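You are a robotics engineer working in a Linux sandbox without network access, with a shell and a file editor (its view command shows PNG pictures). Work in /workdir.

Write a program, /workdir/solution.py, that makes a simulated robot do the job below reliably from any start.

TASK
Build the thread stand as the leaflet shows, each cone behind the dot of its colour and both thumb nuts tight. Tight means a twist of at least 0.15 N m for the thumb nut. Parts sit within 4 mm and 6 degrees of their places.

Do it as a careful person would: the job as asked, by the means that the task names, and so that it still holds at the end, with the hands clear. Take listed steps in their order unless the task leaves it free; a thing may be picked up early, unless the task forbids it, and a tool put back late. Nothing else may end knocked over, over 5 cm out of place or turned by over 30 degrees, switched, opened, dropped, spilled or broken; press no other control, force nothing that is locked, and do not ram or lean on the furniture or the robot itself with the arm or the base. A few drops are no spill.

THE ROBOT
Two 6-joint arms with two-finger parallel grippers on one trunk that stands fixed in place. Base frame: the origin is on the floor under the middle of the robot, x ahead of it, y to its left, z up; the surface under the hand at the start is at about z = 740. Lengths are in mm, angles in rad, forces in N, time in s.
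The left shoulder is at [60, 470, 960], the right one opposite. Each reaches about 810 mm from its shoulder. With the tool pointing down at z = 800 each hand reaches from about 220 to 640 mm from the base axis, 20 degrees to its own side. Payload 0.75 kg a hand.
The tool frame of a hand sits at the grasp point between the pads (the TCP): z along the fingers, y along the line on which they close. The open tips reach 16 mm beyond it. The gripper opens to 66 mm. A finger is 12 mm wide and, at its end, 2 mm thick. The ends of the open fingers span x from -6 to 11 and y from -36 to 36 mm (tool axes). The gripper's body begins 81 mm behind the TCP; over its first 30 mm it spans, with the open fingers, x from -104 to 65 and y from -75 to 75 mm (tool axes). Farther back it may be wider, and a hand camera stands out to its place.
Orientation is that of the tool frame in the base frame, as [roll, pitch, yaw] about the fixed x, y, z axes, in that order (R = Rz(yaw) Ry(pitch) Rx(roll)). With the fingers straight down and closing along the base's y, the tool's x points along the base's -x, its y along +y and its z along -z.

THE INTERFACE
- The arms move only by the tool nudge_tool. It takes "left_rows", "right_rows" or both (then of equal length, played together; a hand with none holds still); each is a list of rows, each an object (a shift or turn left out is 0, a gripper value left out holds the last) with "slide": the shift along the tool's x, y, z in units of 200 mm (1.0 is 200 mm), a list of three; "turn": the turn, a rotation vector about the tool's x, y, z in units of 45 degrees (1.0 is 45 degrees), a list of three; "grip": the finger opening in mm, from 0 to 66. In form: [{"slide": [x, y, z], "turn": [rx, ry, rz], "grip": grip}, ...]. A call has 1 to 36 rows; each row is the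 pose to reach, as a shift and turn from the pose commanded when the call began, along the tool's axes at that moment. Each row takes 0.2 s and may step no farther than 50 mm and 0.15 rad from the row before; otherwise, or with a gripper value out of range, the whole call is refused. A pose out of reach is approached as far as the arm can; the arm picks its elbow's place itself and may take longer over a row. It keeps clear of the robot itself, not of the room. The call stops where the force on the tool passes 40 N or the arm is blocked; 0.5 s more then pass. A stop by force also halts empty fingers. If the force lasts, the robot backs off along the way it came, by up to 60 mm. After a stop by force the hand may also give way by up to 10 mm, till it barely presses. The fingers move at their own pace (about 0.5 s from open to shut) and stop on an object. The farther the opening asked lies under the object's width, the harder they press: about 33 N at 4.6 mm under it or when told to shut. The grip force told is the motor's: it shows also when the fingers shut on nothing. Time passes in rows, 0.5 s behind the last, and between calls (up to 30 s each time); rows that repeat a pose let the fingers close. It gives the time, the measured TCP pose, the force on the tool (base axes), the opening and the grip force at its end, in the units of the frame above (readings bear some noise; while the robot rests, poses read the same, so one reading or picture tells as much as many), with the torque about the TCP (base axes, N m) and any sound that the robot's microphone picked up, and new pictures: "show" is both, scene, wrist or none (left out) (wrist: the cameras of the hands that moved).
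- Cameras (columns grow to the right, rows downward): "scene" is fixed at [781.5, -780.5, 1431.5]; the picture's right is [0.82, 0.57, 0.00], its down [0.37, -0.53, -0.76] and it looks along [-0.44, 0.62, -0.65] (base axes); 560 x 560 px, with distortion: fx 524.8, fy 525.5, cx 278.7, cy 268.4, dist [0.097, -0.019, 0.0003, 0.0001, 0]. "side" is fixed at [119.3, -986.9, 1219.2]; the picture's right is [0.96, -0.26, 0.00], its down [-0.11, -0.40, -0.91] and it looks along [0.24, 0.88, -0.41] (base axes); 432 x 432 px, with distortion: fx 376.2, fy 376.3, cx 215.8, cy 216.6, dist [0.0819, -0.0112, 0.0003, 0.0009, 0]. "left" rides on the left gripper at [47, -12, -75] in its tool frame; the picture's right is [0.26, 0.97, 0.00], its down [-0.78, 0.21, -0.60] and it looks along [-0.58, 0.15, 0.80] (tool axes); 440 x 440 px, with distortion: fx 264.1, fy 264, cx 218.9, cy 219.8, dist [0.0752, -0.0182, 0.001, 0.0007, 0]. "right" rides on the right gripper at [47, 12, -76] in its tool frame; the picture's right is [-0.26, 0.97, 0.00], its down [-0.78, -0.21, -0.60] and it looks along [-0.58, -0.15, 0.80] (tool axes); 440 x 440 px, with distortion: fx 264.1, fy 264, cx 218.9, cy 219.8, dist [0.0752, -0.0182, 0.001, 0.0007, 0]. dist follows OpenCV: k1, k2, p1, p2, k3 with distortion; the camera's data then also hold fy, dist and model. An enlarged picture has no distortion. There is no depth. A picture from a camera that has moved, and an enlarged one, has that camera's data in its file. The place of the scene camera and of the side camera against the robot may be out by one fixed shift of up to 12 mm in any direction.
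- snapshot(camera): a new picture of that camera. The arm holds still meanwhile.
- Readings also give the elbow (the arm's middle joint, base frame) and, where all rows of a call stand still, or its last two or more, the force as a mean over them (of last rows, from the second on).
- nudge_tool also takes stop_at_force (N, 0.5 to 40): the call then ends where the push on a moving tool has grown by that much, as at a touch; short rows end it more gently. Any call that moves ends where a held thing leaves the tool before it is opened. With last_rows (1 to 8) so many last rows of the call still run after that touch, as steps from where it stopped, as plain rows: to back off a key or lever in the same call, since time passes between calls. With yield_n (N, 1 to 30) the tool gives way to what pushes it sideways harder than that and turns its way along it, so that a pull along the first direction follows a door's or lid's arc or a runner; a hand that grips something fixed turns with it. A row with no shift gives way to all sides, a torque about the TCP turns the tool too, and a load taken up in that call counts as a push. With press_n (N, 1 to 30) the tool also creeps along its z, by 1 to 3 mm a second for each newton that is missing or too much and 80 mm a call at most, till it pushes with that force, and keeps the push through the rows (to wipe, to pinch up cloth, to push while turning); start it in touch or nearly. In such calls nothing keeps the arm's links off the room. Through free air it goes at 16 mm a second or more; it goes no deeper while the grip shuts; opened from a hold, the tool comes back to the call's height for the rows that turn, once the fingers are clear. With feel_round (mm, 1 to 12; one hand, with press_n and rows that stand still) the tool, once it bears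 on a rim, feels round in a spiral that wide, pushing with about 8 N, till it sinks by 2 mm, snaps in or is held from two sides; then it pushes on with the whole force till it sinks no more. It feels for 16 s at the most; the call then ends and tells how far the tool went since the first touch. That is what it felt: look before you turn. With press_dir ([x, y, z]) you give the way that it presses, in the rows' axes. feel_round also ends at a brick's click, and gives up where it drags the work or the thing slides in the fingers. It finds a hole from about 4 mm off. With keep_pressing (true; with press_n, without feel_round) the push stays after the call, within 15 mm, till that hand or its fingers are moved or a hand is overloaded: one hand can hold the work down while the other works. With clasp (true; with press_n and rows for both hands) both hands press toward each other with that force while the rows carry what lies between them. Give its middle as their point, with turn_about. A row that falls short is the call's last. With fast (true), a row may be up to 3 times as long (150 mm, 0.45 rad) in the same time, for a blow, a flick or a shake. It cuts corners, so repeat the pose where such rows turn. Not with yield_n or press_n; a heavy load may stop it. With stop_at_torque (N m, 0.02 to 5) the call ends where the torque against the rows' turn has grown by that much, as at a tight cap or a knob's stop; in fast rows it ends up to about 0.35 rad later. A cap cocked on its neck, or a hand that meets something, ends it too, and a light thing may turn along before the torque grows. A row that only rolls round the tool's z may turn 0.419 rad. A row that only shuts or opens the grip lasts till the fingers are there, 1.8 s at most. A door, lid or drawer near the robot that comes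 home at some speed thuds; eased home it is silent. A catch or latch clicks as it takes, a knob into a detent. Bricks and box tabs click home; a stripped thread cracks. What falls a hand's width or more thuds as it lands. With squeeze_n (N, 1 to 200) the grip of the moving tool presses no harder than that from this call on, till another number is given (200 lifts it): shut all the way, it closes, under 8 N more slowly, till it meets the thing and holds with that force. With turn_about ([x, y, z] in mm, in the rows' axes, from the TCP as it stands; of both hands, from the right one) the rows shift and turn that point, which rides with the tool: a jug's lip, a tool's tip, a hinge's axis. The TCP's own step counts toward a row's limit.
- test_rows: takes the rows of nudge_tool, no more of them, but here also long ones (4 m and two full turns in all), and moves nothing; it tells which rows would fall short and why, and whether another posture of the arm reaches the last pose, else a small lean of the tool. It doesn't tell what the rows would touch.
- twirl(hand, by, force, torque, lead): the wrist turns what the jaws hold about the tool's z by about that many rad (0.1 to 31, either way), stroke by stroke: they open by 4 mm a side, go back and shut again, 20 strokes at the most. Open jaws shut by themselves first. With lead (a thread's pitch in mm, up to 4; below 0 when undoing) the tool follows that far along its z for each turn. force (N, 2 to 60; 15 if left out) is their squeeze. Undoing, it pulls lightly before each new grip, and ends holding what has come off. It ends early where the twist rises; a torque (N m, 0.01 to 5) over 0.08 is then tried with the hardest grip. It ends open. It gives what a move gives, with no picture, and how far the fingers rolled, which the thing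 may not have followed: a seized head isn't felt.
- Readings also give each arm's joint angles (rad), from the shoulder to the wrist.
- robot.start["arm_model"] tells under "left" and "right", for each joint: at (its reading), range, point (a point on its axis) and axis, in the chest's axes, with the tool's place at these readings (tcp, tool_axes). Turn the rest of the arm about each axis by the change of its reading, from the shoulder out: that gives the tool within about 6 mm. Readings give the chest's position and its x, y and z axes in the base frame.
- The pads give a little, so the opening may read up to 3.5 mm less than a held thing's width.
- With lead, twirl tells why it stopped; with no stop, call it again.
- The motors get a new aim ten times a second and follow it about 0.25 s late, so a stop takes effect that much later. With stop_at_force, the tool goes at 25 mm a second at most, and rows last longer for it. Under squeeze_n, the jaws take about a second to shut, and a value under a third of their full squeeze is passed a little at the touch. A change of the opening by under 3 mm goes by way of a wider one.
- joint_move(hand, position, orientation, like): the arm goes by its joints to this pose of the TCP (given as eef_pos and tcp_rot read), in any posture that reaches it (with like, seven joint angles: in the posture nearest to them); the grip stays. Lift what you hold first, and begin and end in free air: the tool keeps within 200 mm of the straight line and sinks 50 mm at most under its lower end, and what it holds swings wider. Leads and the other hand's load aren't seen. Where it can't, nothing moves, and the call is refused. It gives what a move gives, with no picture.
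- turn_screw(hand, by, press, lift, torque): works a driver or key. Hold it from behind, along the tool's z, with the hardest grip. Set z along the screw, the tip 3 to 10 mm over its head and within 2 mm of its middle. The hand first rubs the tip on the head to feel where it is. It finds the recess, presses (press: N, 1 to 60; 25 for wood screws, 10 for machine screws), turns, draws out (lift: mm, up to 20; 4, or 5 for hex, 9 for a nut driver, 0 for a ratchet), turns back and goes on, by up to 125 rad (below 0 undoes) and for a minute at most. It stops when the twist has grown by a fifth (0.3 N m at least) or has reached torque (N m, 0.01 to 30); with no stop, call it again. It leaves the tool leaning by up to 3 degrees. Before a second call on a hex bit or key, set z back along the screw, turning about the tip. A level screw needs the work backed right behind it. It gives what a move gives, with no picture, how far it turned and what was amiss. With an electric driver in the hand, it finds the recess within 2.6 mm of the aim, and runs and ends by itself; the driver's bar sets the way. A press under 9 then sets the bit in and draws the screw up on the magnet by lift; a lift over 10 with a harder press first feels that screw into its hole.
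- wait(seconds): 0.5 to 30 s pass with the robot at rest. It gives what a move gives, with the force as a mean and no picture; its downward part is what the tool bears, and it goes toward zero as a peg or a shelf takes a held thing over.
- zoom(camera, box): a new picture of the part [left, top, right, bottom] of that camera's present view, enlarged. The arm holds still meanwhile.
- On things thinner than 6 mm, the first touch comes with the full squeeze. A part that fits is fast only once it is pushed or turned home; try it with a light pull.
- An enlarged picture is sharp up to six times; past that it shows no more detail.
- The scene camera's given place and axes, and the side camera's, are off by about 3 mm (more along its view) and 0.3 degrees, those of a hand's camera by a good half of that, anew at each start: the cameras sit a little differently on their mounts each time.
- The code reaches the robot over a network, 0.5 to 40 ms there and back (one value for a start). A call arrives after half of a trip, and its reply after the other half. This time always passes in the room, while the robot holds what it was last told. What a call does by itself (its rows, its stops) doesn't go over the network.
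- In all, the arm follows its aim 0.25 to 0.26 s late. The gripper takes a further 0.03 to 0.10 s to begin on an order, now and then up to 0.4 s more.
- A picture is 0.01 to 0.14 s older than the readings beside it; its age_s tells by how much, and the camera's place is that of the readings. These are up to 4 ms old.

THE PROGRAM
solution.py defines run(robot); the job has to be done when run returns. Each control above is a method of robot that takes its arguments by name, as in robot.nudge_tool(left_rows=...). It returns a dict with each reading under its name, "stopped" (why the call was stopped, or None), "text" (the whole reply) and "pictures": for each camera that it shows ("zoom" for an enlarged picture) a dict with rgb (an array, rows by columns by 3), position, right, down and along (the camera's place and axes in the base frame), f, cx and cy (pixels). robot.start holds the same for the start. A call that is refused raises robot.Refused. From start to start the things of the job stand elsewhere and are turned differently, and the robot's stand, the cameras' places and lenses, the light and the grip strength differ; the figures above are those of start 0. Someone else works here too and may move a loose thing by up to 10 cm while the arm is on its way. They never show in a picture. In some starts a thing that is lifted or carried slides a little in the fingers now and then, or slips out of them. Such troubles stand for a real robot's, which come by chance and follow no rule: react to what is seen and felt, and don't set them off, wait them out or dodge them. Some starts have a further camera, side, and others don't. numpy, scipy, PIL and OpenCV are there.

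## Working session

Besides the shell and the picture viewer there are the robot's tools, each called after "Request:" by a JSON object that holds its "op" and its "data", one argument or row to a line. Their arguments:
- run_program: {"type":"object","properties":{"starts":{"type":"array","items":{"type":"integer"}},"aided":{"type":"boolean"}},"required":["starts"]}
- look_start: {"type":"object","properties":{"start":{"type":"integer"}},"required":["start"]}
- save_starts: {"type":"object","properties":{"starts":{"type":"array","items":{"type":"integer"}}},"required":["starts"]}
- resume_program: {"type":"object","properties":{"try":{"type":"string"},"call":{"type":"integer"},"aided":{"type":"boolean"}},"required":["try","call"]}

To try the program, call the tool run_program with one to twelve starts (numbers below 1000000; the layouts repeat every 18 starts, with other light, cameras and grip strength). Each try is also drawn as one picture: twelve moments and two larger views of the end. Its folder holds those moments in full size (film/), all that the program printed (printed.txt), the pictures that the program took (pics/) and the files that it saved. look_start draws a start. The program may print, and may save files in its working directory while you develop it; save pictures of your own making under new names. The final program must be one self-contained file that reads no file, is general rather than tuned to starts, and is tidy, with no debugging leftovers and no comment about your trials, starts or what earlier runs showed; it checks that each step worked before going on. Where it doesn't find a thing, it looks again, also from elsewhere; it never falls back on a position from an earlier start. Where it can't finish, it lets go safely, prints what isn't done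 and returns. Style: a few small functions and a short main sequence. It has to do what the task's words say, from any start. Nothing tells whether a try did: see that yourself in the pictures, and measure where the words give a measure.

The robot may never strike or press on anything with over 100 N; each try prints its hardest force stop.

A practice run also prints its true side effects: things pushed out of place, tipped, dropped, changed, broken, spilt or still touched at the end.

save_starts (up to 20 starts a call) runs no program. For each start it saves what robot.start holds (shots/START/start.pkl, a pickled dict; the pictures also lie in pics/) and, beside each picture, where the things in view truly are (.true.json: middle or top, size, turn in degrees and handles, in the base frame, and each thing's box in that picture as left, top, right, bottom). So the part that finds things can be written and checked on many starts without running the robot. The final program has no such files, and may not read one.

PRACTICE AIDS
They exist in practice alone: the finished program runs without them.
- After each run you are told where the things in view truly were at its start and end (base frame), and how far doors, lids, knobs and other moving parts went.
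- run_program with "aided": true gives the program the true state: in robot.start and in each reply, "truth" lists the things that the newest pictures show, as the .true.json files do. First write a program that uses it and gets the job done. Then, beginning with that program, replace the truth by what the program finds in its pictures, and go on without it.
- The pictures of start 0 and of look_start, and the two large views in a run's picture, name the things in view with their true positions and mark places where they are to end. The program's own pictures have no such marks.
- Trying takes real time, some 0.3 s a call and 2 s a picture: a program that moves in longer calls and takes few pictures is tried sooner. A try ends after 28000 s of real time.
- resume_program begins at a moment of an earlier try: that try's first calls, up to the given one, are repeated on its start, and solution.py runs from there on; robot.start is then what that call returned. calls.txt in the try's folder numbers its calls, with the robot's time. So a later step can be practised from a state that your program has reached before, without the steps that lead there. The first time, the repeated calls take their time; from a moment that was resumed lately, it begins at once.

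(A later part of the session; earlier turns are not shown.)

Request:
{"op": "run_program", "data": {
  "starts": [45,47,48,49,51,54,55,59,60,62,64,70]
}}

```text
start 45: the program ran to its end; ended at 1066 s after 1045 calls; force stops 0; side effects: none; picture: runs/026_start45/film.png
truly, at the start (base frame, mm): thread stand base middle [375.0, 3.0, 790.0], turned 99.0 degrees; cone dish middle [316.0, -381.0, 755.0], turned -42.0 degrees; cone holder middle [238.0, 283.0, 766.0], turned -90.0 degrees; yellow overlock cone middle [478.0, 393.0, 802.0], turned -90.0 degrees; cone dish middle [252.0, -263.0, 755.0], turned -90.0 degrees; cone holder middle [316.0, 395.0, 766.0], turned -177.0 degrees; green overlock cone middle [478.0, 283.0, 802.0], turned -90.0 degrees; cone dish middle [609.0, -438.0, 749.0], turned 112.0 degrees; cone holder middle [400.0, 486.0, 760.0], turned -112.0 degrees; red overlock cone middle [390.0, 393.0, 802.0], turned -90.0 degrees; cone dish middle [349.0, -263.0, 755.0], turned -90.0 degrees; cone holder middle [576.0, 364.0, 760.0], turned -175.0 degrees; blue overlock cone middle [390.0, 283.0, 802.0], turned -90.0 degrees; thread guide bar middle [229.0, 20.0, 764.0], turned -87.0 degrees; square post middle [478.0, -268.0, 856.0], turned -90.0 degrees; square post middle [478.0, -368.0, 856.0], turned -90.0 degrees
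truly, at the end (base frame, mm): thread stand base middle [375.0, 3.0, 790.0], turned 99.0 degrees; cone dish middle [371.0, -35.0, 765.0], turned 26.0 degrees; cone holder middle [382.0, -106.0, 794.0], turned 47.0 degrees; yellow overlock cone middle [383.0, -107.0, 815.0], turned 25.0 degrees; cone dish middle [359.0, 38.0, 765.0], turned 159.0 degrees; cone holder middle [370.0, -35.0, 794.0], turned 137.0 degrees; green overlock cone middle [371.0, -36.0, 815.0], turned -127.0 degrees; cone dish middle [382.0, -107.0, 765.0], turned 168.0 degrees; cone holder middle [347.0, 109.0, 794.0], turned 151.0 degrees; red overlock cone middle [359.0, 37.0, 815.0], turned -127.0 degrees; cone dish middle [346.0, 110.0, 765.0], turned 145.0 degrees; cone holder middle [358.0, 37.0, 794.0], turned 151.0 degrees; blue overlock cone middle [346.0, 109.0, 815.0], turned -112.0 degrees; thread guide bar middle [364.0, 0.0, 960.0], turned -81.0 degrees; square post middle [338.0, 159.0, 866.0], turned -81.0 degrees; square post middle [390.0, -157.0, 866.0], turned -83.0 degrees
The thread stand is built.

start 47: the program ran to its end; ended at 956 s after 897 calls; force stops 0; side effects: none; picture: runs/026_start47/film.png
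truly, at the start (base frame, mm): thread stand base middle [388.0, 56.0, 790.0], turned -95.0 degrees; cone dish middle [345.0, -314.0, 755.0], turned 33.0 degrees; cone holder middle [245.0, 340.0, 766.0], turned -91.0 degrees; yellow overlock cone middle [486.0, 448.0, 802.0], turned -91.0 degrees; cone dish middle [252.0, -213.0, 755.0], turned -90.0 degrees; cone holder middle [246.0, 450.0, 766.0], turned -91.0 degrees; green overlock cone middle [485.0, 338.0, 802.0], turned -91.0 degrees; cone dish middle [589.0, -248.0, 749.0], turned 113.0 degrees; cone holder middle [317.0, 340.0, 766.0], turned -91.0 degrees; red overlock cone middle [398.0, 449.0, 802.0], turned -91.0 degrees; cone dish middle [349.0, -213.0, 755.0], turned -90.0 degrees; cone holder middle [436.0, 545.0, 760.0], turned -119.0 degrees; blue overlock cone middle [397.0, 339.0, 802.0], turned -91.0 degrees; thread guide bar middle [255.0, 56.0, 764.0], turned -95.0 degrees; square post middle [478.0, -218.0, 856.0], turned -90.0 degrees; square post middle [478.0, -318.0, 856.0], turned -90.0 degrees
truly, at the end (base frame, mm): thread stand base middle [388.0, 56.0, 790.0], turned -95.0 degrees; cone dish middle [390.0, -53.0, 765.0], turned 57.0 degrees; cone holder middle [397.0, 19.0, 794.0], turned -131.0 degrees; yellow overlock cone middle [408.0, 165.0, 815.0], turned -124.0 degrees; cone dish middle [402.0, 91.0, 765.0], turned -156.0 degrees; cone holder middle [403.0, 92.0, 794.0], turned -132.0 degrees; green overlock cone middle [404.0, 93.0, 815.0], turned -127.0 degrees; cone dish middle [397.0, 19.0, 765.0], turned 169.0 degrees; cone holder middle [390.0, -53.0, 794.0], turned -134.0 degrees; red overlock cone middle [398.0, 19.0, 815.0], turned -143.0 degrees; cone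 dish middle [408.0, 164.0, 765.0], turned -107.0 degrees; cone holder middle [408.0, 165.0, 794.0], turned -177.0 degrees; blue overlock cone middle [391.0, -53.0, 815.0], turned 72.0 degrees; thread guide bar middle [398.0, 57.0, 961.0], turned -95.0 degrees; square post middle [411.0, 215.0, 866.0], turned -7.0 degrees; square post middle [386.0, -103.0, 867.0], turned -6.0 degrees
The thread stand is built.

start 48: the program ran to its end; ended at 695 s after 701 calls; force stops 0; side effects: none; picture: runs/026_start48/film.png
truly, at the start (base frame, mm): thread stand base middle [431.0, 76.0, 790.0], turned -90.0 degrees; cone dish middle [363.0, -462.0, 749.0], turned -111.0 degrees; cone holder middle [294.0, 352.0, 766.0], turned -92.0 degrees; yellow overlock cone middle [537.0, 431.0, 802.0], turned -150.0 degrees; cone dish middle [302.0, -213.0, 755.0], turned -90.0 degrees; cone holder middle [297.0, 462.0, 766.0], turned -92.0 degrees; green overlock cone middle [534.0, 344.0, 802.0], turned -92.0 degrees; cone dish middle [321.0, -333.0, 755.0], turned -164.0 degrees; cone holder middle [366.0, 350.0, 766.0], turned -92.0 degrees; red overlock cone middle [449.0, 457.0, 802.0], turned -92.0 degrees; cone dish middle [423.0, -315.0, 755.0], turned -61.0 degrees; cone holder middle [369.0, 459.0, 766.0], turned -92.0 degrees; blue overlock cone middle [446.0, 347.0, 802.0], turned -92.0 degrees; thread guide bar middle [263.0, 82.0, 764.0], turned -97.0 degrees; square post middle [528.0, -218.0, 856.0], turned -90.0 degrees; square post middle [528.0, -318.0, 856.0], turned -90.0 degrees
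truly, at the end (base frame, mm): thread stand base middle [431.0, 76.0, 790.0], turned -90.0 degrees; cone dish middle [441.0, -34.0, 765.0], turned -66.0 degrees; cone holder middle [441.0, 39.0, 794.0], turned -113.0 degrees; yellow overlock cone middle [443.0, 184.0, 815.0], turned 178.0 degrees; cone dish middle [442.0, 184.0, 765.0], turned -146.0 degrees; cone holder middle [443.0, 184.0, 794.0], turned -129.0 degrees; green overlock cone middle [444.0, 111.0, 815.0], turned -103.0 degrees; cone dish middle [441.0, 39.0, 765.0], turned 54.0 degrees; cone holder middle [441.0, -34.0, 794.0], turned 127.0 degrees; red overlock cone middle [442.0, 40.0, 815.0], turned -147.0 degrees; cone dish middle [442.0, 112.0, 765.0], turned -115.0 degrees; cone holder middle [442.0, 112.0, 794.0], turned -103.0 degrees; blue overlock cone middle [442.0, -35.0, 815.0], turned -130.0 degrees; thread guide bar middle [265.0, 85.0, 758.0], turned -97.0 degrees; square post middle [443.0, 235.0, 866.0], turned -2.0 degrees; square post middle [440.0, -84.0, 866.0], turned -91.0 degrees
Stopped: the guide bar is not in the fingers as it should be. Not done: guide bar, thumb nut, thumb nut.

start 49: the program ran to its end; ended at 1460 s after 1613 calls; force stops 0; side effects: bar tray is still touched; guide bar is still touched; picture: runs/026_start49/film.png
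truly, at the start (base frame, mm): thread stand base middle [388.0, 68.0, 790.0], turned -91.0 degrees; cone dish middle [331.0, -442.0, 749.0], turned -140.0 degrees; cone holder middle [238.0, 333.0, 766.0], turned -90.0 degrees; yellow overlock cone middle [478.0, 443.0, 802.0], turned -90.0 degrees; cone dish middle [252.0, -213.0, 755.0], turned -90.0 degrees; cone holder middle [308.0, 329.0, 766.0], turned -171.0 degrees; green overlock cone middle [486.0, 350.0, 802.0], turned 1.0 degrees; cone dish middle [317.0, -306.0, 755.0], turned -70.0 degrees; cone holder middle [570.0, 450.0, 760.0], turned 105.0 degrees; red overlock cone middle [387.0, 470.0, 802.0], turned 134.0 degrees; cone dish middle [645.0, -197.0, 749.0], turned 118.0 degrees; cone holder middle [318.0, 592.0, 760.0], turned 6.0 degrees; blue overlock cone middle [390.0, 333.0, 802.0], turned -90.0 degrees; thread guide bar middle [282.0, 53.0, 764.0], turned -91.0 degrees; square post middle [478.0, -218.0, 856.0], turned -90.0 degrees; square post middle [478.0, -318.0, 856.0], turned -90.0 degrees
truly, at the end (base frame, mm): thread stand base middle [388.0, 68.0, 790.0], turned -91.0 degrees; cone dish middle [397.0, -42.0, 765.0], turned -82.0 degrees; cone holder middle [398.0, 31.0, 794.0], turned 172.0 degrees; yellow overlock cone middle [401.0, 177.0, 815.0], turned -123.0 degrees; cone dish middle [400.0, 177.0, 765.0], turned 150.0 degrees; cone holder middle [396.0, -42.0, 794.0], turned 157.0 degrees; green overlock cone middle [399.0, 104.0, 815.0], turned -30.0 degrees; cone dish middle [399.0, 31.0, 765.0], turned 95.0 degrees; cone holder middle [399.0, 104.0, 794.0], turned 67.0 degrees; red overlock cone middle [398.0, 31.0, 815.0], turned 70.0 degrees; cone dish middle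 [399.0, 104.0, 765.0], turned -119.0 degrees; cone holder middle [400.0, 177.0, 794.0], turned -8.0 degrees; blue overlock cone middle [396.0, -41.0, 815.0], turned 105.0 degrees; thread guide bar middle [291.0, 41.0, 778.0], turned -89.0 degrees; square post middle [401.0, 228.0, 866.0], turned -1.0 degrees; square post middle [396.0, -92.0, 866.0], turned -1.0 degrees
Stopped: the guide bar does not go on. Not done: guide bar, thumb nut, thumb nut.
While clearing the hands: stopped in row 32 (left hand): the arm was blocked (hand on something outside); the commanded pose is now the measured one.
While clearing the hands: there is no free way for the right arm.
While clearing the hands: there is no free way for the left arm.

start 51: the program ran to its end; ended at 640 s after 740 calls; force stops 0; side effects: none; picture: runs/026_start51/film.png
truly, at the start (base frame, mm): thread stand base middle [408.0, 108.0, 790.0], turned 84.0 degrees; cone dish middle [423.0, -426.0, 749.0], turned 15.0 degrees; cone holder middle [240.0, 379.0, 766.0], turned -90.0 degrees; yellow overlock cone middle [480.0, 487.0, 802.0], turned -90.0 degrees; cone dish middle [308.0, -260.0, 755.0], turned 95.0 degrees; cone holder middle [240.0, 489.0, 766.0], turned -90.0 degrees; green overlock cone middle [478.0, 396.0, 802.0], turned 132.0 degrees; cone dish middle [627.0, -207.0, 749.0], turned -72.0 degrees; cone holder middle [312.0, 378.0, 766.0], turned -90.0 degrees; red overlock cone middle [392.0, 488.0, 802.0], turned -90.0 degrees; cone dish middle [353.0, -142.0, 755.0], turned 21.0 degrees; cone holder middle [312.0, 488.0, 766.0], turned -90.0 degrees; blue overlock cone middle [392.0, 378.0, 802.0], turned -90.0 degrees; thread guide bar middle [235.0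, 109.0, 764.0], turned -97.0 degrees; square post middle [478.0, -168.0, 856.0], turned -90.0 degrees; square post middle [478.0, -268.0, 856.0], turned -90.0 degrees
truly, at the end (base frame, mm): thread stand base middle [407.0, 107.0, 790.0], turned 84.0 degrees; cone dish middle [384.0, -1.0, 765.0], turned 62.0 degrees; cone holder middle [392.0, 73.0, 794.0], turned -118.0 degrees; yellow overlock cone middle [385.0, -1.0, 815.0], turned -138.0 degrees; cone dish middle [401.0, 145.0, 765.0], turned 30.0 degrees; cone holder middle [407.0, 218.0, 794.0], turned -133.0 degrees; green overlock cone middle [487.0, 336.0, 805.0], turned 116.0 degrees; cone dish middle [392.0, 72.0, 765.0], turned 66.0 degrees; cone holder middle [385.0, 0.0, 794.0], turned -103.0 degrees; red overlock cone middle [392.0, 488.0, 802.0], turned -90.0 degrees; cone dish middle [408.0, 217.0, 765.0], turned -103.0 degrees; cone holder middle [400.0, 145.0, 794.0], turned -178.0 degrees; blue overlock cone middle [392.0, 378.0, 802.0], turned -90.0 degrees; thread guide bar middle [235.0, 109.0, 764.0], turned -97.0 degrees; square post middle [478.0, -168.0, 856.0], turned -90.0 degrees; square post middle [478.0, -268.0, 856.0], turned -90.0 degrees
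Stopped: no cone was found. Not done: cone, cone, cone, post, post, guide bar, thumb nut, thumb nut.

start 54: the program ran to its end; ended at 553 s after 658 calls; force stops 0; side effects: none; picture: runs/026_start54/film.png
truly, at the start (base frame, mm): thread stand base middle [381.0, 11.0, 790.0], turned -102.0 degrees; cone dish middle [489.0, -505.0, 749.0], turned 79.0 degrees; cone holder middle [247.0, 303.0, 766.0], turned -91.0 degrees; yellow overlock cone middle [490.0, 394.0, 802.0], turned -112.0 degrees; cone dish middle [252.0, -263.0, 755.0], turned -90.0 degrees; cone holder middle [250.0, 413.0, 766.0], turned -91.0 degrees; green overlock cone middle [487.0, 298.0, 802.0], turned -91.0 degrees; cone dish middle [353.0, -284.0, 755.0], turned 41.0 degrees; cone holder middle [316.0, 272.0, 766.0], turned 66.0 degrees; red overlock cone middle [402.0, 410.0, 802.0], turned -91.0 degrees; cone dish middle [595.0, -387.0, 749.0], turned -104.0 degrees; cone holder middle [321.0, 377.0, 766.0], turned 169.0 degrees; blue overlock cone middle [399.0, 300.0, 802.0], turned -91.0 degrees; thread guide bar middle [215.0, 14.0, 764.0], turned -92.0 degrees; square post middle [478.0, -268.0, 856.0], turned -90.0 degrees; square post middle [478.0, -368.0, 856.0], turned -90.0 degrees
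truly, at the end (base frame, mm): thread stand base middle [381.0, 11.0, 790.0], turned -102.0 degrees; cone dish middle [370.0, -99.0, 765.0], turned 117.0 degrees; cone holder middle [385.0, -27.0, 794.0], turned 130.0 degrees; yellow overlock cone middle [490.0, 394.0, 802.0], turned -112.0 degrees; cone dish middle [400.0, 45.0, 765.0], turned 138.0 degrees; cone holder middle [414.0, 117.0, 794.0], turned -110.0 degrees; green overlock cone middle [487.0, 298.0, 802.0], turned -91.0 degrees; cone dish middle [415.0, 116.0, 765.0], turned 78.0 degrees; cone holder middle [369.0, -98.0, 794.0], turned -128.0 degrees; red overlock cone middle [402.0, 410.0, 802.0], turned -91.0 degrees; cone dish middle [385.0, -27.0, 765.0], turned -63.0 degrees; cone holder middle [400.0, 44.0, 794.0], turned 131.0 degrees; blue overlock cone middle [369.0, -99.0, 815.0], turned 87.0 degrees; thread guide bar middle [215.0, 14.0, 764.0], turned -92.0 degrees; square post middle [479.0, -269.0, 856.0], turned -90.0 degrees; square post middle [478.0, -369.0, 856.0], turned -90.0 degrees
Stopped: no cone was found. Not done: cone, cone, cone, post, post, guide bar, thumb nut, thumb nut.

start 55: the program ran to its end; ended at 1157 s after 1044 calls; force stops 0; side effects: none; picture: runs/026_start55/film.png
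truly, at the start (base frame, mm): thread stand base middle [450.0, 66.0, 790.0], turned -103.0 degrees; cone dish middle [394.0, -446.0, 749.0], turned -61.0 degrees; cone holder middle [308.0, 316.0, 766.0], turned -101.0 degrees; yellow overlock cone middle [532.0, 462.0, 802.0], turned -19.0 degrees; cone dish middle [302.0, -213.0, 755.0], turned -90.0 degrees; cone holder middle [317.0, 424.0, 766.0], turned 102.0 degrees; green overlock cone middle [528.0, 333.0, 802.0], turned -90.0 degrees; cone dish middle [399.0, -323.0, 755.0], turned -90.0 degrees; cone holder middle [647.0, 412.0, 760.0], turned 136.0 degrees; red overlock cone middle [440.0, 443.0, 802.0], turned -90.0 degrees; cone dish middle [737.0, -328.0, 749.0], turned -102.0 degrees; cone holder middle [642.0, 333.0, 760.0], turned -110.0 degrees; blue overlock cone middle [440.0, 333.0, 802.0], turned -90.0 degrees; thread guide bar middle [257.0, 64.0, 764.0], turned -93.0 degrees; square post middle [528.0, -218.0, 856.0], turned -90.0 degrees; square post middle [528.0, -318.0, 856.0], turned -90.0 degrees
truly, at the end (base frame, mm): thread stand base middle [451.0, 66.0, 790.0], turned -103.0 degrees; cone dish middle [438.0, -43.0, 765.0], turned -17.0 degrees; cone holder middle [438.0, -44.0, 794.0], turned 78.0 degrees; yellow overlock cone middle [486.0, 172.0, 815.0], turned -64.0 degrees; cone dish middle [486.0, 170.0, 765.0], turned -37.0 degrees; cone holder middle [470.0, 99.0, 794.0], turned 72.0 degrees; green overlock cone middle [471.0, 98.0, 815.0], turned -120.0 degrees; cone dish middle [470.0, 98.0, 765.0], turned -39.0 degrees; cone holder middle [486.0, 171.0, 794.0], turned 100.0 degrees; red overlock cone middle [455.0, 28.0, 815.0], turned -130.0 degrees; cone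 dish middle [453.0, 27.0, 765.0], turned -25.0 degrees; cone holder middle [454.0, 28.0, 794.0], turned -156.0 degrees; blue overlock cone middle [439.0, -43.0, 815.0], turned -132.0 degrees; thread guide bar middle [473.0, 55.0, 955.0], turned -100.0 degrees; square post middle [498.0, 216.0, 866.0], turned -13.0 degrees; square post middle [426.0, -93.0, 866.0], turned -14.0 degrees
The thread stand is built.

start 59: the program ran to its end; ended at 1054 s after 961 calls; force stops 0; side effects: none; picture: runs/026_start59/film.png
truly, at the start (base frame, mm): thread stand base middle [462.0, 57.0, 790.0], turned -87.0 degrees; cone dish middle [302.0, -323.0, 755.0], turned -90.0 degrees; cone holder middle [362.0, 543.0, 760.0], turned 80.0 degrees; yellow overlock cone middle [528.0, 443.0, 802.0], turned -90.0 degrees; cone dish middle [369.0, -447.0, 749.0], turned 75.0 degrees; cone holder middle [288.0, 443.0, 766.0], turned -90.0 degrees; green overlock cone middle [528.0, 333.0, 802.0], turned -90.0 degrees; cone dish middle [702.0, -265.0, 749.0], turned 26.0 degrees; cone holder middle [329.0, 336.0, 766.0], turned -84.0 degrees; red overlock cone middle [440.0, 443.0, 802.0], turned -90.0 degrees; cone dish middle [470.0, -337.0, 755.0], turned 2.0 degrees; cone holder middle [360.0, 443.0, 766.0], turned -90.0 degrees; blue overlock cone middle [440.0, 333.0, 802.0], turned -90.0 degrees; thread guide bar middle [278.0, 49.0, 764.0], turned -97.0 degrees; square post middle [528.0, -218.0, 856.0], turned -90.0 degrees; square post middle [528.0, -318.0, 856.0], turned -90.0 degrees
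truly, at the end (base frame, mm): thread stand base middle [453.0, 53.0, 790.0], turned -90.0 degrees; cone dish middle [465.0, 89.0, 765.0], turned -39.0 degrees; cone holder middle [465.0, 162.0, 794.0], turned 37.0 degrees; yellow overlock cone middle [466.0, 161.0, 815.0], turned -130.0 degrees; cone dish middle [464.0, -57.0, 765.0], turned 114.0 degrees; cone holder middle [464.0, 89.0, 794.0], turned -126.0 degrees; green overlock cone middle [463.0, 89.0, 815.0], turned -120.0 degrees; cone dish middle [465.0, 17.0, 765.0], turned 68.0 degrees; cone holder middle [464.0, -57.0, 794.0], turned 95.0 degrees; red overlock cone middle [462.0, 16.0, 815.0], turned 84.0 degrees; cone dish middle [465.0, 162.0, 765.0], turned -158.0 degrees; cone holder middle [464.0, 16.0, 794.0], turned -126.0 degrees; blue overlock cone middle [464.0, -59.0, 815.0], turned 67.0 degrees; thread guide bar middle [464.0, 55.0, 961.0], turned -91.0 degrees; square post middle [465.0, 214.0, 866.0], turned -3.0 degrees; square post middle [463.0, -107.0, 868.0], turned -93.0 degrees
The thread stand is built.

start 60: the program ran to its end; ended at 1101 s after 1053 calls; force stops 1, the hardest at 40 N; side effects: none; picture: runs/026_start60/film.png
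truly, at the start (base frame, mm): thread stand base middle [459.0, 60.0, 790.0], turned -90.0 degrees; cone dish middle [302.0, -323.0, 755.0], turned -90.0 degrees; cone holder middle [289.0, 341.0, 766.0], turned -87.0 degrees; yellow overlock cone middle [524.0, 463.0, 802.0], turned -87.0 degrees; cone dish middle [302.0, -213.0, 755.0], turned -90.0 degrees; cone holder middle [376.0, 549.0, 760.0], turned -149.0 degrees; green overlock cone middle [529.0, 353.0, 802.0], turned -87.0 degrees; cone dish middle [450.0, -305.0, 755.0], turned -121.0 degrees; cone holder middle [316.0, 414.0, 766.0], turned -81.0 degrees; red overlock cone middle [441.0, 433.0, 802.0], turned -164.0 degrees; cone dish middle [399.0, -213.0, 755.0], turned -90.0 degrees; cone holder middle [651.0, 348.0, 760.0], turned -175.0 degrees; blue overlock cone middle [441.0, 349.0, 802.0], turned -87.0 degrees; thread guide bar middle [250.0, 79.0, 764.0], turned -88.0 degrees; square post middle [528.0, -218.0, 856.0], turned -90.0 degrees; square post middle [528.0, -318.0, 856.0], turned -90.0 degrees
truly, at the end (base frame, mm): thread stand base middle [453.0, 58.0, 790.0], turned -92.0 degrees; cone dish middle [461.0, -52.0, 765.0], turned -70.0 degrees; cone holder middle [461.0, -52.0, 794.0], turned 50.0 degrees; yellow overlock cone middle [469.0, 167.0, 815.0], turned -122.0 degrees; cone dish middle [466.0, 94.0, 765.0], turned -65.0 degrees; cone holder middle [468.0, 167.0, 794.0], turned 141.0 degrees; green overlock cone middle [467.0, 95.0, 815.0], turned -117.0 degrees; cone dish middle [464.0, 21.0, 765.0], turned 46.0 degrees; cone holder middle [466.0, 94.0, 794.0], turned -116.0 degrees; red overlock cone middle [465.0, 20.0, 815.0], turned 151.0 degrees; cone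 dish middle [468.0, 167.0, 765.0], turned -28.0 degrees; cone holder middle [464.0, 21.0, 794.0], turned 154.0 degrees; blue overlock cone middle [462.0, -51.0, 815.0], turned 82.0 degrees; thread guide bar middle [464.0, 57.0, 960.0], turned -92.0 degrees; square post middle [470.0, 217.0, 866.0], turned -3.0 degrees; square post middle [459.0, -102.0, 866.0], turned -95.0 degrees
The thread stand is built.

start 62: the program ran to its end; ended at 730 s after 872 calls; force stops 0; side effects: overlock green on the floor; picture: runs/026_start62/film.png
truly, at the start (base frame, mm): thread stand base middle [470.0, 2.0, 790.0], turned -95.0 degrees; cone dish middle [352.0, -373.0, 755.0], turned -90.0 degrees; cone holder middle [345.0, 283.0, 766.0], turned -89.0 degrees; yellow overlock cone middle [584.0, 396.0, 802.0], turned -89.0 degrees; cone dish middle [454.0, -254.0, 755.0], turned -62.0 degrees; cone holder middle [695.0, 263.0, 760.0], turned -77.0 degrees; green overlock cone middle [585.0, 286.0, 802.0], turned -89.0 degrees; cone dish middle [783.0, -420.0, 749.0], turned 156.0 degrees; cone holder middle [417.0, 283.0, 766.0], turned -89.0 degrees; red overlock cone middle [479.0, 417.0, 802.0], turned 65.0 degrees; cone dish middle [470.0, -357.0, 755.0], turned 109.0 degrees; cone holder middle [394.0, 424.0, 766.0], turned -46.0 degrees; blue overlock cone middle [497.0, 285.0, 802.0], turned -89.0 degrees; thread guide bar middle [324.0, -1.0, 764.0], turned -84.0 degrees; square post middle [578.0, -268.0, 856.0], turned -90.0 degrees; square post middle [578.0, -368.0, 856.0], turned -90.0 degrees
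truly, at the end (base frame, mm): thread stand base middle [470.0, 2.0, 790.0], turned -95.0 degrees; cone dish middle [478.0, -35.0, 765.0], turned -68.0 degrees; cone holder middle [478.0, -35.0, 794.0], turned 106.0 degrees; yellow overlock cone middle [584.0, 396.0, 802.0], turned -89.0 degrees; cone dish middle [491.0, 109.0, 765.0], turned 52.0 degrees; cone holder middle [484.0, 37.0, 794.0], turned -73.0 degrees; green overlock cone middle [612.0, -153.0, 26.0], turned -18.0 degrees; cone dish middle [471.0, -108.0, 765.0], turned -93.0 degrees; cone holder middle [471.0, -108.0, 794.0], turned -147.0 degrees; red overlock cone middle [478.0, -34.0, 815.0], turned 176.0 degrees; cone dish middle [485.0, 37.0, 765.0], turned -142.0 degrees; cone holder middle [491.0, 110.0, 794.0], turned -103.0 degrees; blue overlock cone middle [470.0, -109.0, 815.0], turned -146.0 degrees; thread guide bar middle [324.0, -1.0, 764.0], turned -84.0 degrees; square post middle [578.0, -268.0, 856.0], turned -90.0 degrees; square post middle [578.0, -368.0, 856.0], turned -90.0 degrees
Stopped: no cone was found. Not done: cone, cone, post, post, guide bar, thumb nut, thumb nut.

start 64: the program ran to its end; ended at 973 s after 862 calls; force stops 0; side effects: none; picture: runs/026_start64/film.png
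truly, at the start (base frame, mm): thread stand base middle [459.0, 110.0, 790.0], turned -90.0 degrees; cone dish middle [302.0, -273.0, 755.0], turned -90.0 degrees; cone holder middle [327.0, 356.0, 766.0], turned 142.0 degrees; yellow overlock cone middle [521.0, 486.0, 802.0], turned -89.0 degrees; cone dish middle [424.0, -412.0, 749.0], turned -39.0 degrees; cone holder middle [281.0, 483.0, 766.0], turned -89.0 degrees; green overlock cone middle [530.0, 361.0, 802.0], turned -156.0 degrees; cone dish middle [399.0, -273.0, 755.0], turned -90.0 degrees; cone holder middle [430.0, 602.0, 760.0], turned 145.0 degrees; red overlock cone middle [433.0, 485.0, 802.0], turned -89.0 degrees; cone dish middle [400.0, -139.0, 755.0], turned -74.0 degrees; cone holder middle [360.0, 448.0, 766.0], turned 41.0 degrees; blue overlock cone middle [435.0, 375.0, 802.0], turned -89.0 degrees; thread guide bar middle [278.0, 107.0, 764.0], turned -94.0 degrees; square post middle [528.0, -168.0, 856.0], turned -90.0 degrees; square post middle [528.0, -268.0, 856.0], turned -90.0 degrees
truly, at the end (base frame, mm): thread stand base middle [436.0, 90.0, 790.0], turned -97.0 degrees; cone dish middle [443.0, 52.0, 765.0], turned -34.0 degrees; cone holder middle [434.0, -20.0, 794.0], turned 121.0 degrees; yellow overlock cone middle [461.0, 197.0, 815.0], turned -140.0 degrees; cone dish middle [433.0, -20.0, 765.0], turned 2.0 degrees; cone holder middle [452.0, 125.0, 794.0], turned -133.0 degrees; green overlock cone middle [453.0, 125.0, 815.0], turned -177.0 degrees; cone dish middle [452.0, 124.0, 765.0], turned -99.0 degrees; cone holder middle [460.0, 197.0, 794.0], turned 91.0 degrees; red overlock cone middle [444.0, 52.0, 815.0], turned -138.0 degrees; cone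 dish middle [461.0, 197.0, 765.0], turned -92.0 degrees; cone holder middle [443.0, 52.0, 794.0], turned 1.0 degrees; blue overlock cone middle [435.0, -20.0, 815.0], turned 88.0 degrees; thread guide bar middle [447.0, 90.0, 961.0], turned -97.0 degrees; square post middle [466.0, 247.0, 866.0], turned -10.0 degrees; square post middle [428.0, -70.0, 868.0], turned -10.0 degrees
The thread stand is built.

start 70: the program ran to its end; ended at 1127 s after 1107 calls; force stops 0; side effects: none; picture: runs/026_start70/film.png
truly, at the start (base frame, mm): thread stand base middle [411.0, 8.0, 790.0], turned -93.0 degrees; cone dish middle [398.0, -529.0, 749.0], turned 167.0 degrees; cone holder middle [318.0, 338.0, 766.0], turned 63.0 degrees; yellow overlock cone middle [478.0, 368.0, 802.0], turned 87.0 degrees; cone dish middle [252.0, -263.0, 755.0], turned -90.0 degrees; cone holder middle [263.0, 528.0, 760.0], turned 103.0 degrees; green overlock cone middle [489.0, 271.0, 802.0], turned -89.0 degrees; cone dish middle [349.0, -373.0, 755.0], turned -90.0 degrees; cone holder middle [389.0, 492.0, 760.0], turned 145.0 degrees; red overlock cone middle [400.0, 380.0, 802.0], turned -89.0 degrees; cone dish middle [349.0, -263.0, 755.0], turned -90.0 degrees; cone holder middle [586.0, 392.0, 760.0], turned -172.0 degrees; blue overlock cone middle [401.0, 270.0, 802.0], turned -89.0 degrees; thread guide bar middle [235.0, 10.0, 764.0], turned -84.0 degrees; square post middle [478.0, -268.0, 856.0], turned -90.0 degrees; square post middle [478.0, -368.0, 856.0], turned -90.0 degrees
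truly, at the end (base frame, mm): thread stand base middle [411.0, 8.0, 790.0], turned -93.0 degrees; cone dish middle [416.0, -102.0, 765.0], turned -150.0 degrees; cone holder middle [416.0, -102.0, 794.0], turned -69.0 degrees; yellow overlock cone middle [428.0, 117.0, 815.0], turned 60.0 degrees; cone dish middle [424.0, 44.0, 765.0], turned 117.0 degrees; cone holder middle [427.0, 118.0, 794.0], turned 50.0 degrees; green overlock cone middle [425.0, 43.0, 815.0], turned -105.0 degrees; cone dish middle [420.0, -29.0, 765.0], turned 28.0 degrees; cone holder middle [424.0, 44.0, 794.0], turned 96.0 degrees; red overlock cone middle [420.0, -27.0, 815.0], turned 87.0 degrees; cone dish middle [428.0, 118.0, 765.0], turned -45.0 degrees; cone holder middle [420.0, -29.0, 794.0], turned 147.0 degrees; blue overlock cone middle [417.0, -103.0, 815.0], turned 79.0 degrees; thread guide bar middle [422.0, 9.0, 960.0], turned -93.0 degrees; square post middle [430.0, 168.0, 866.0], turned -5.0 degrees; square post middle [413.0, -152.0, 866.0], turned -96.0 degrees
The thread stand is built.
```

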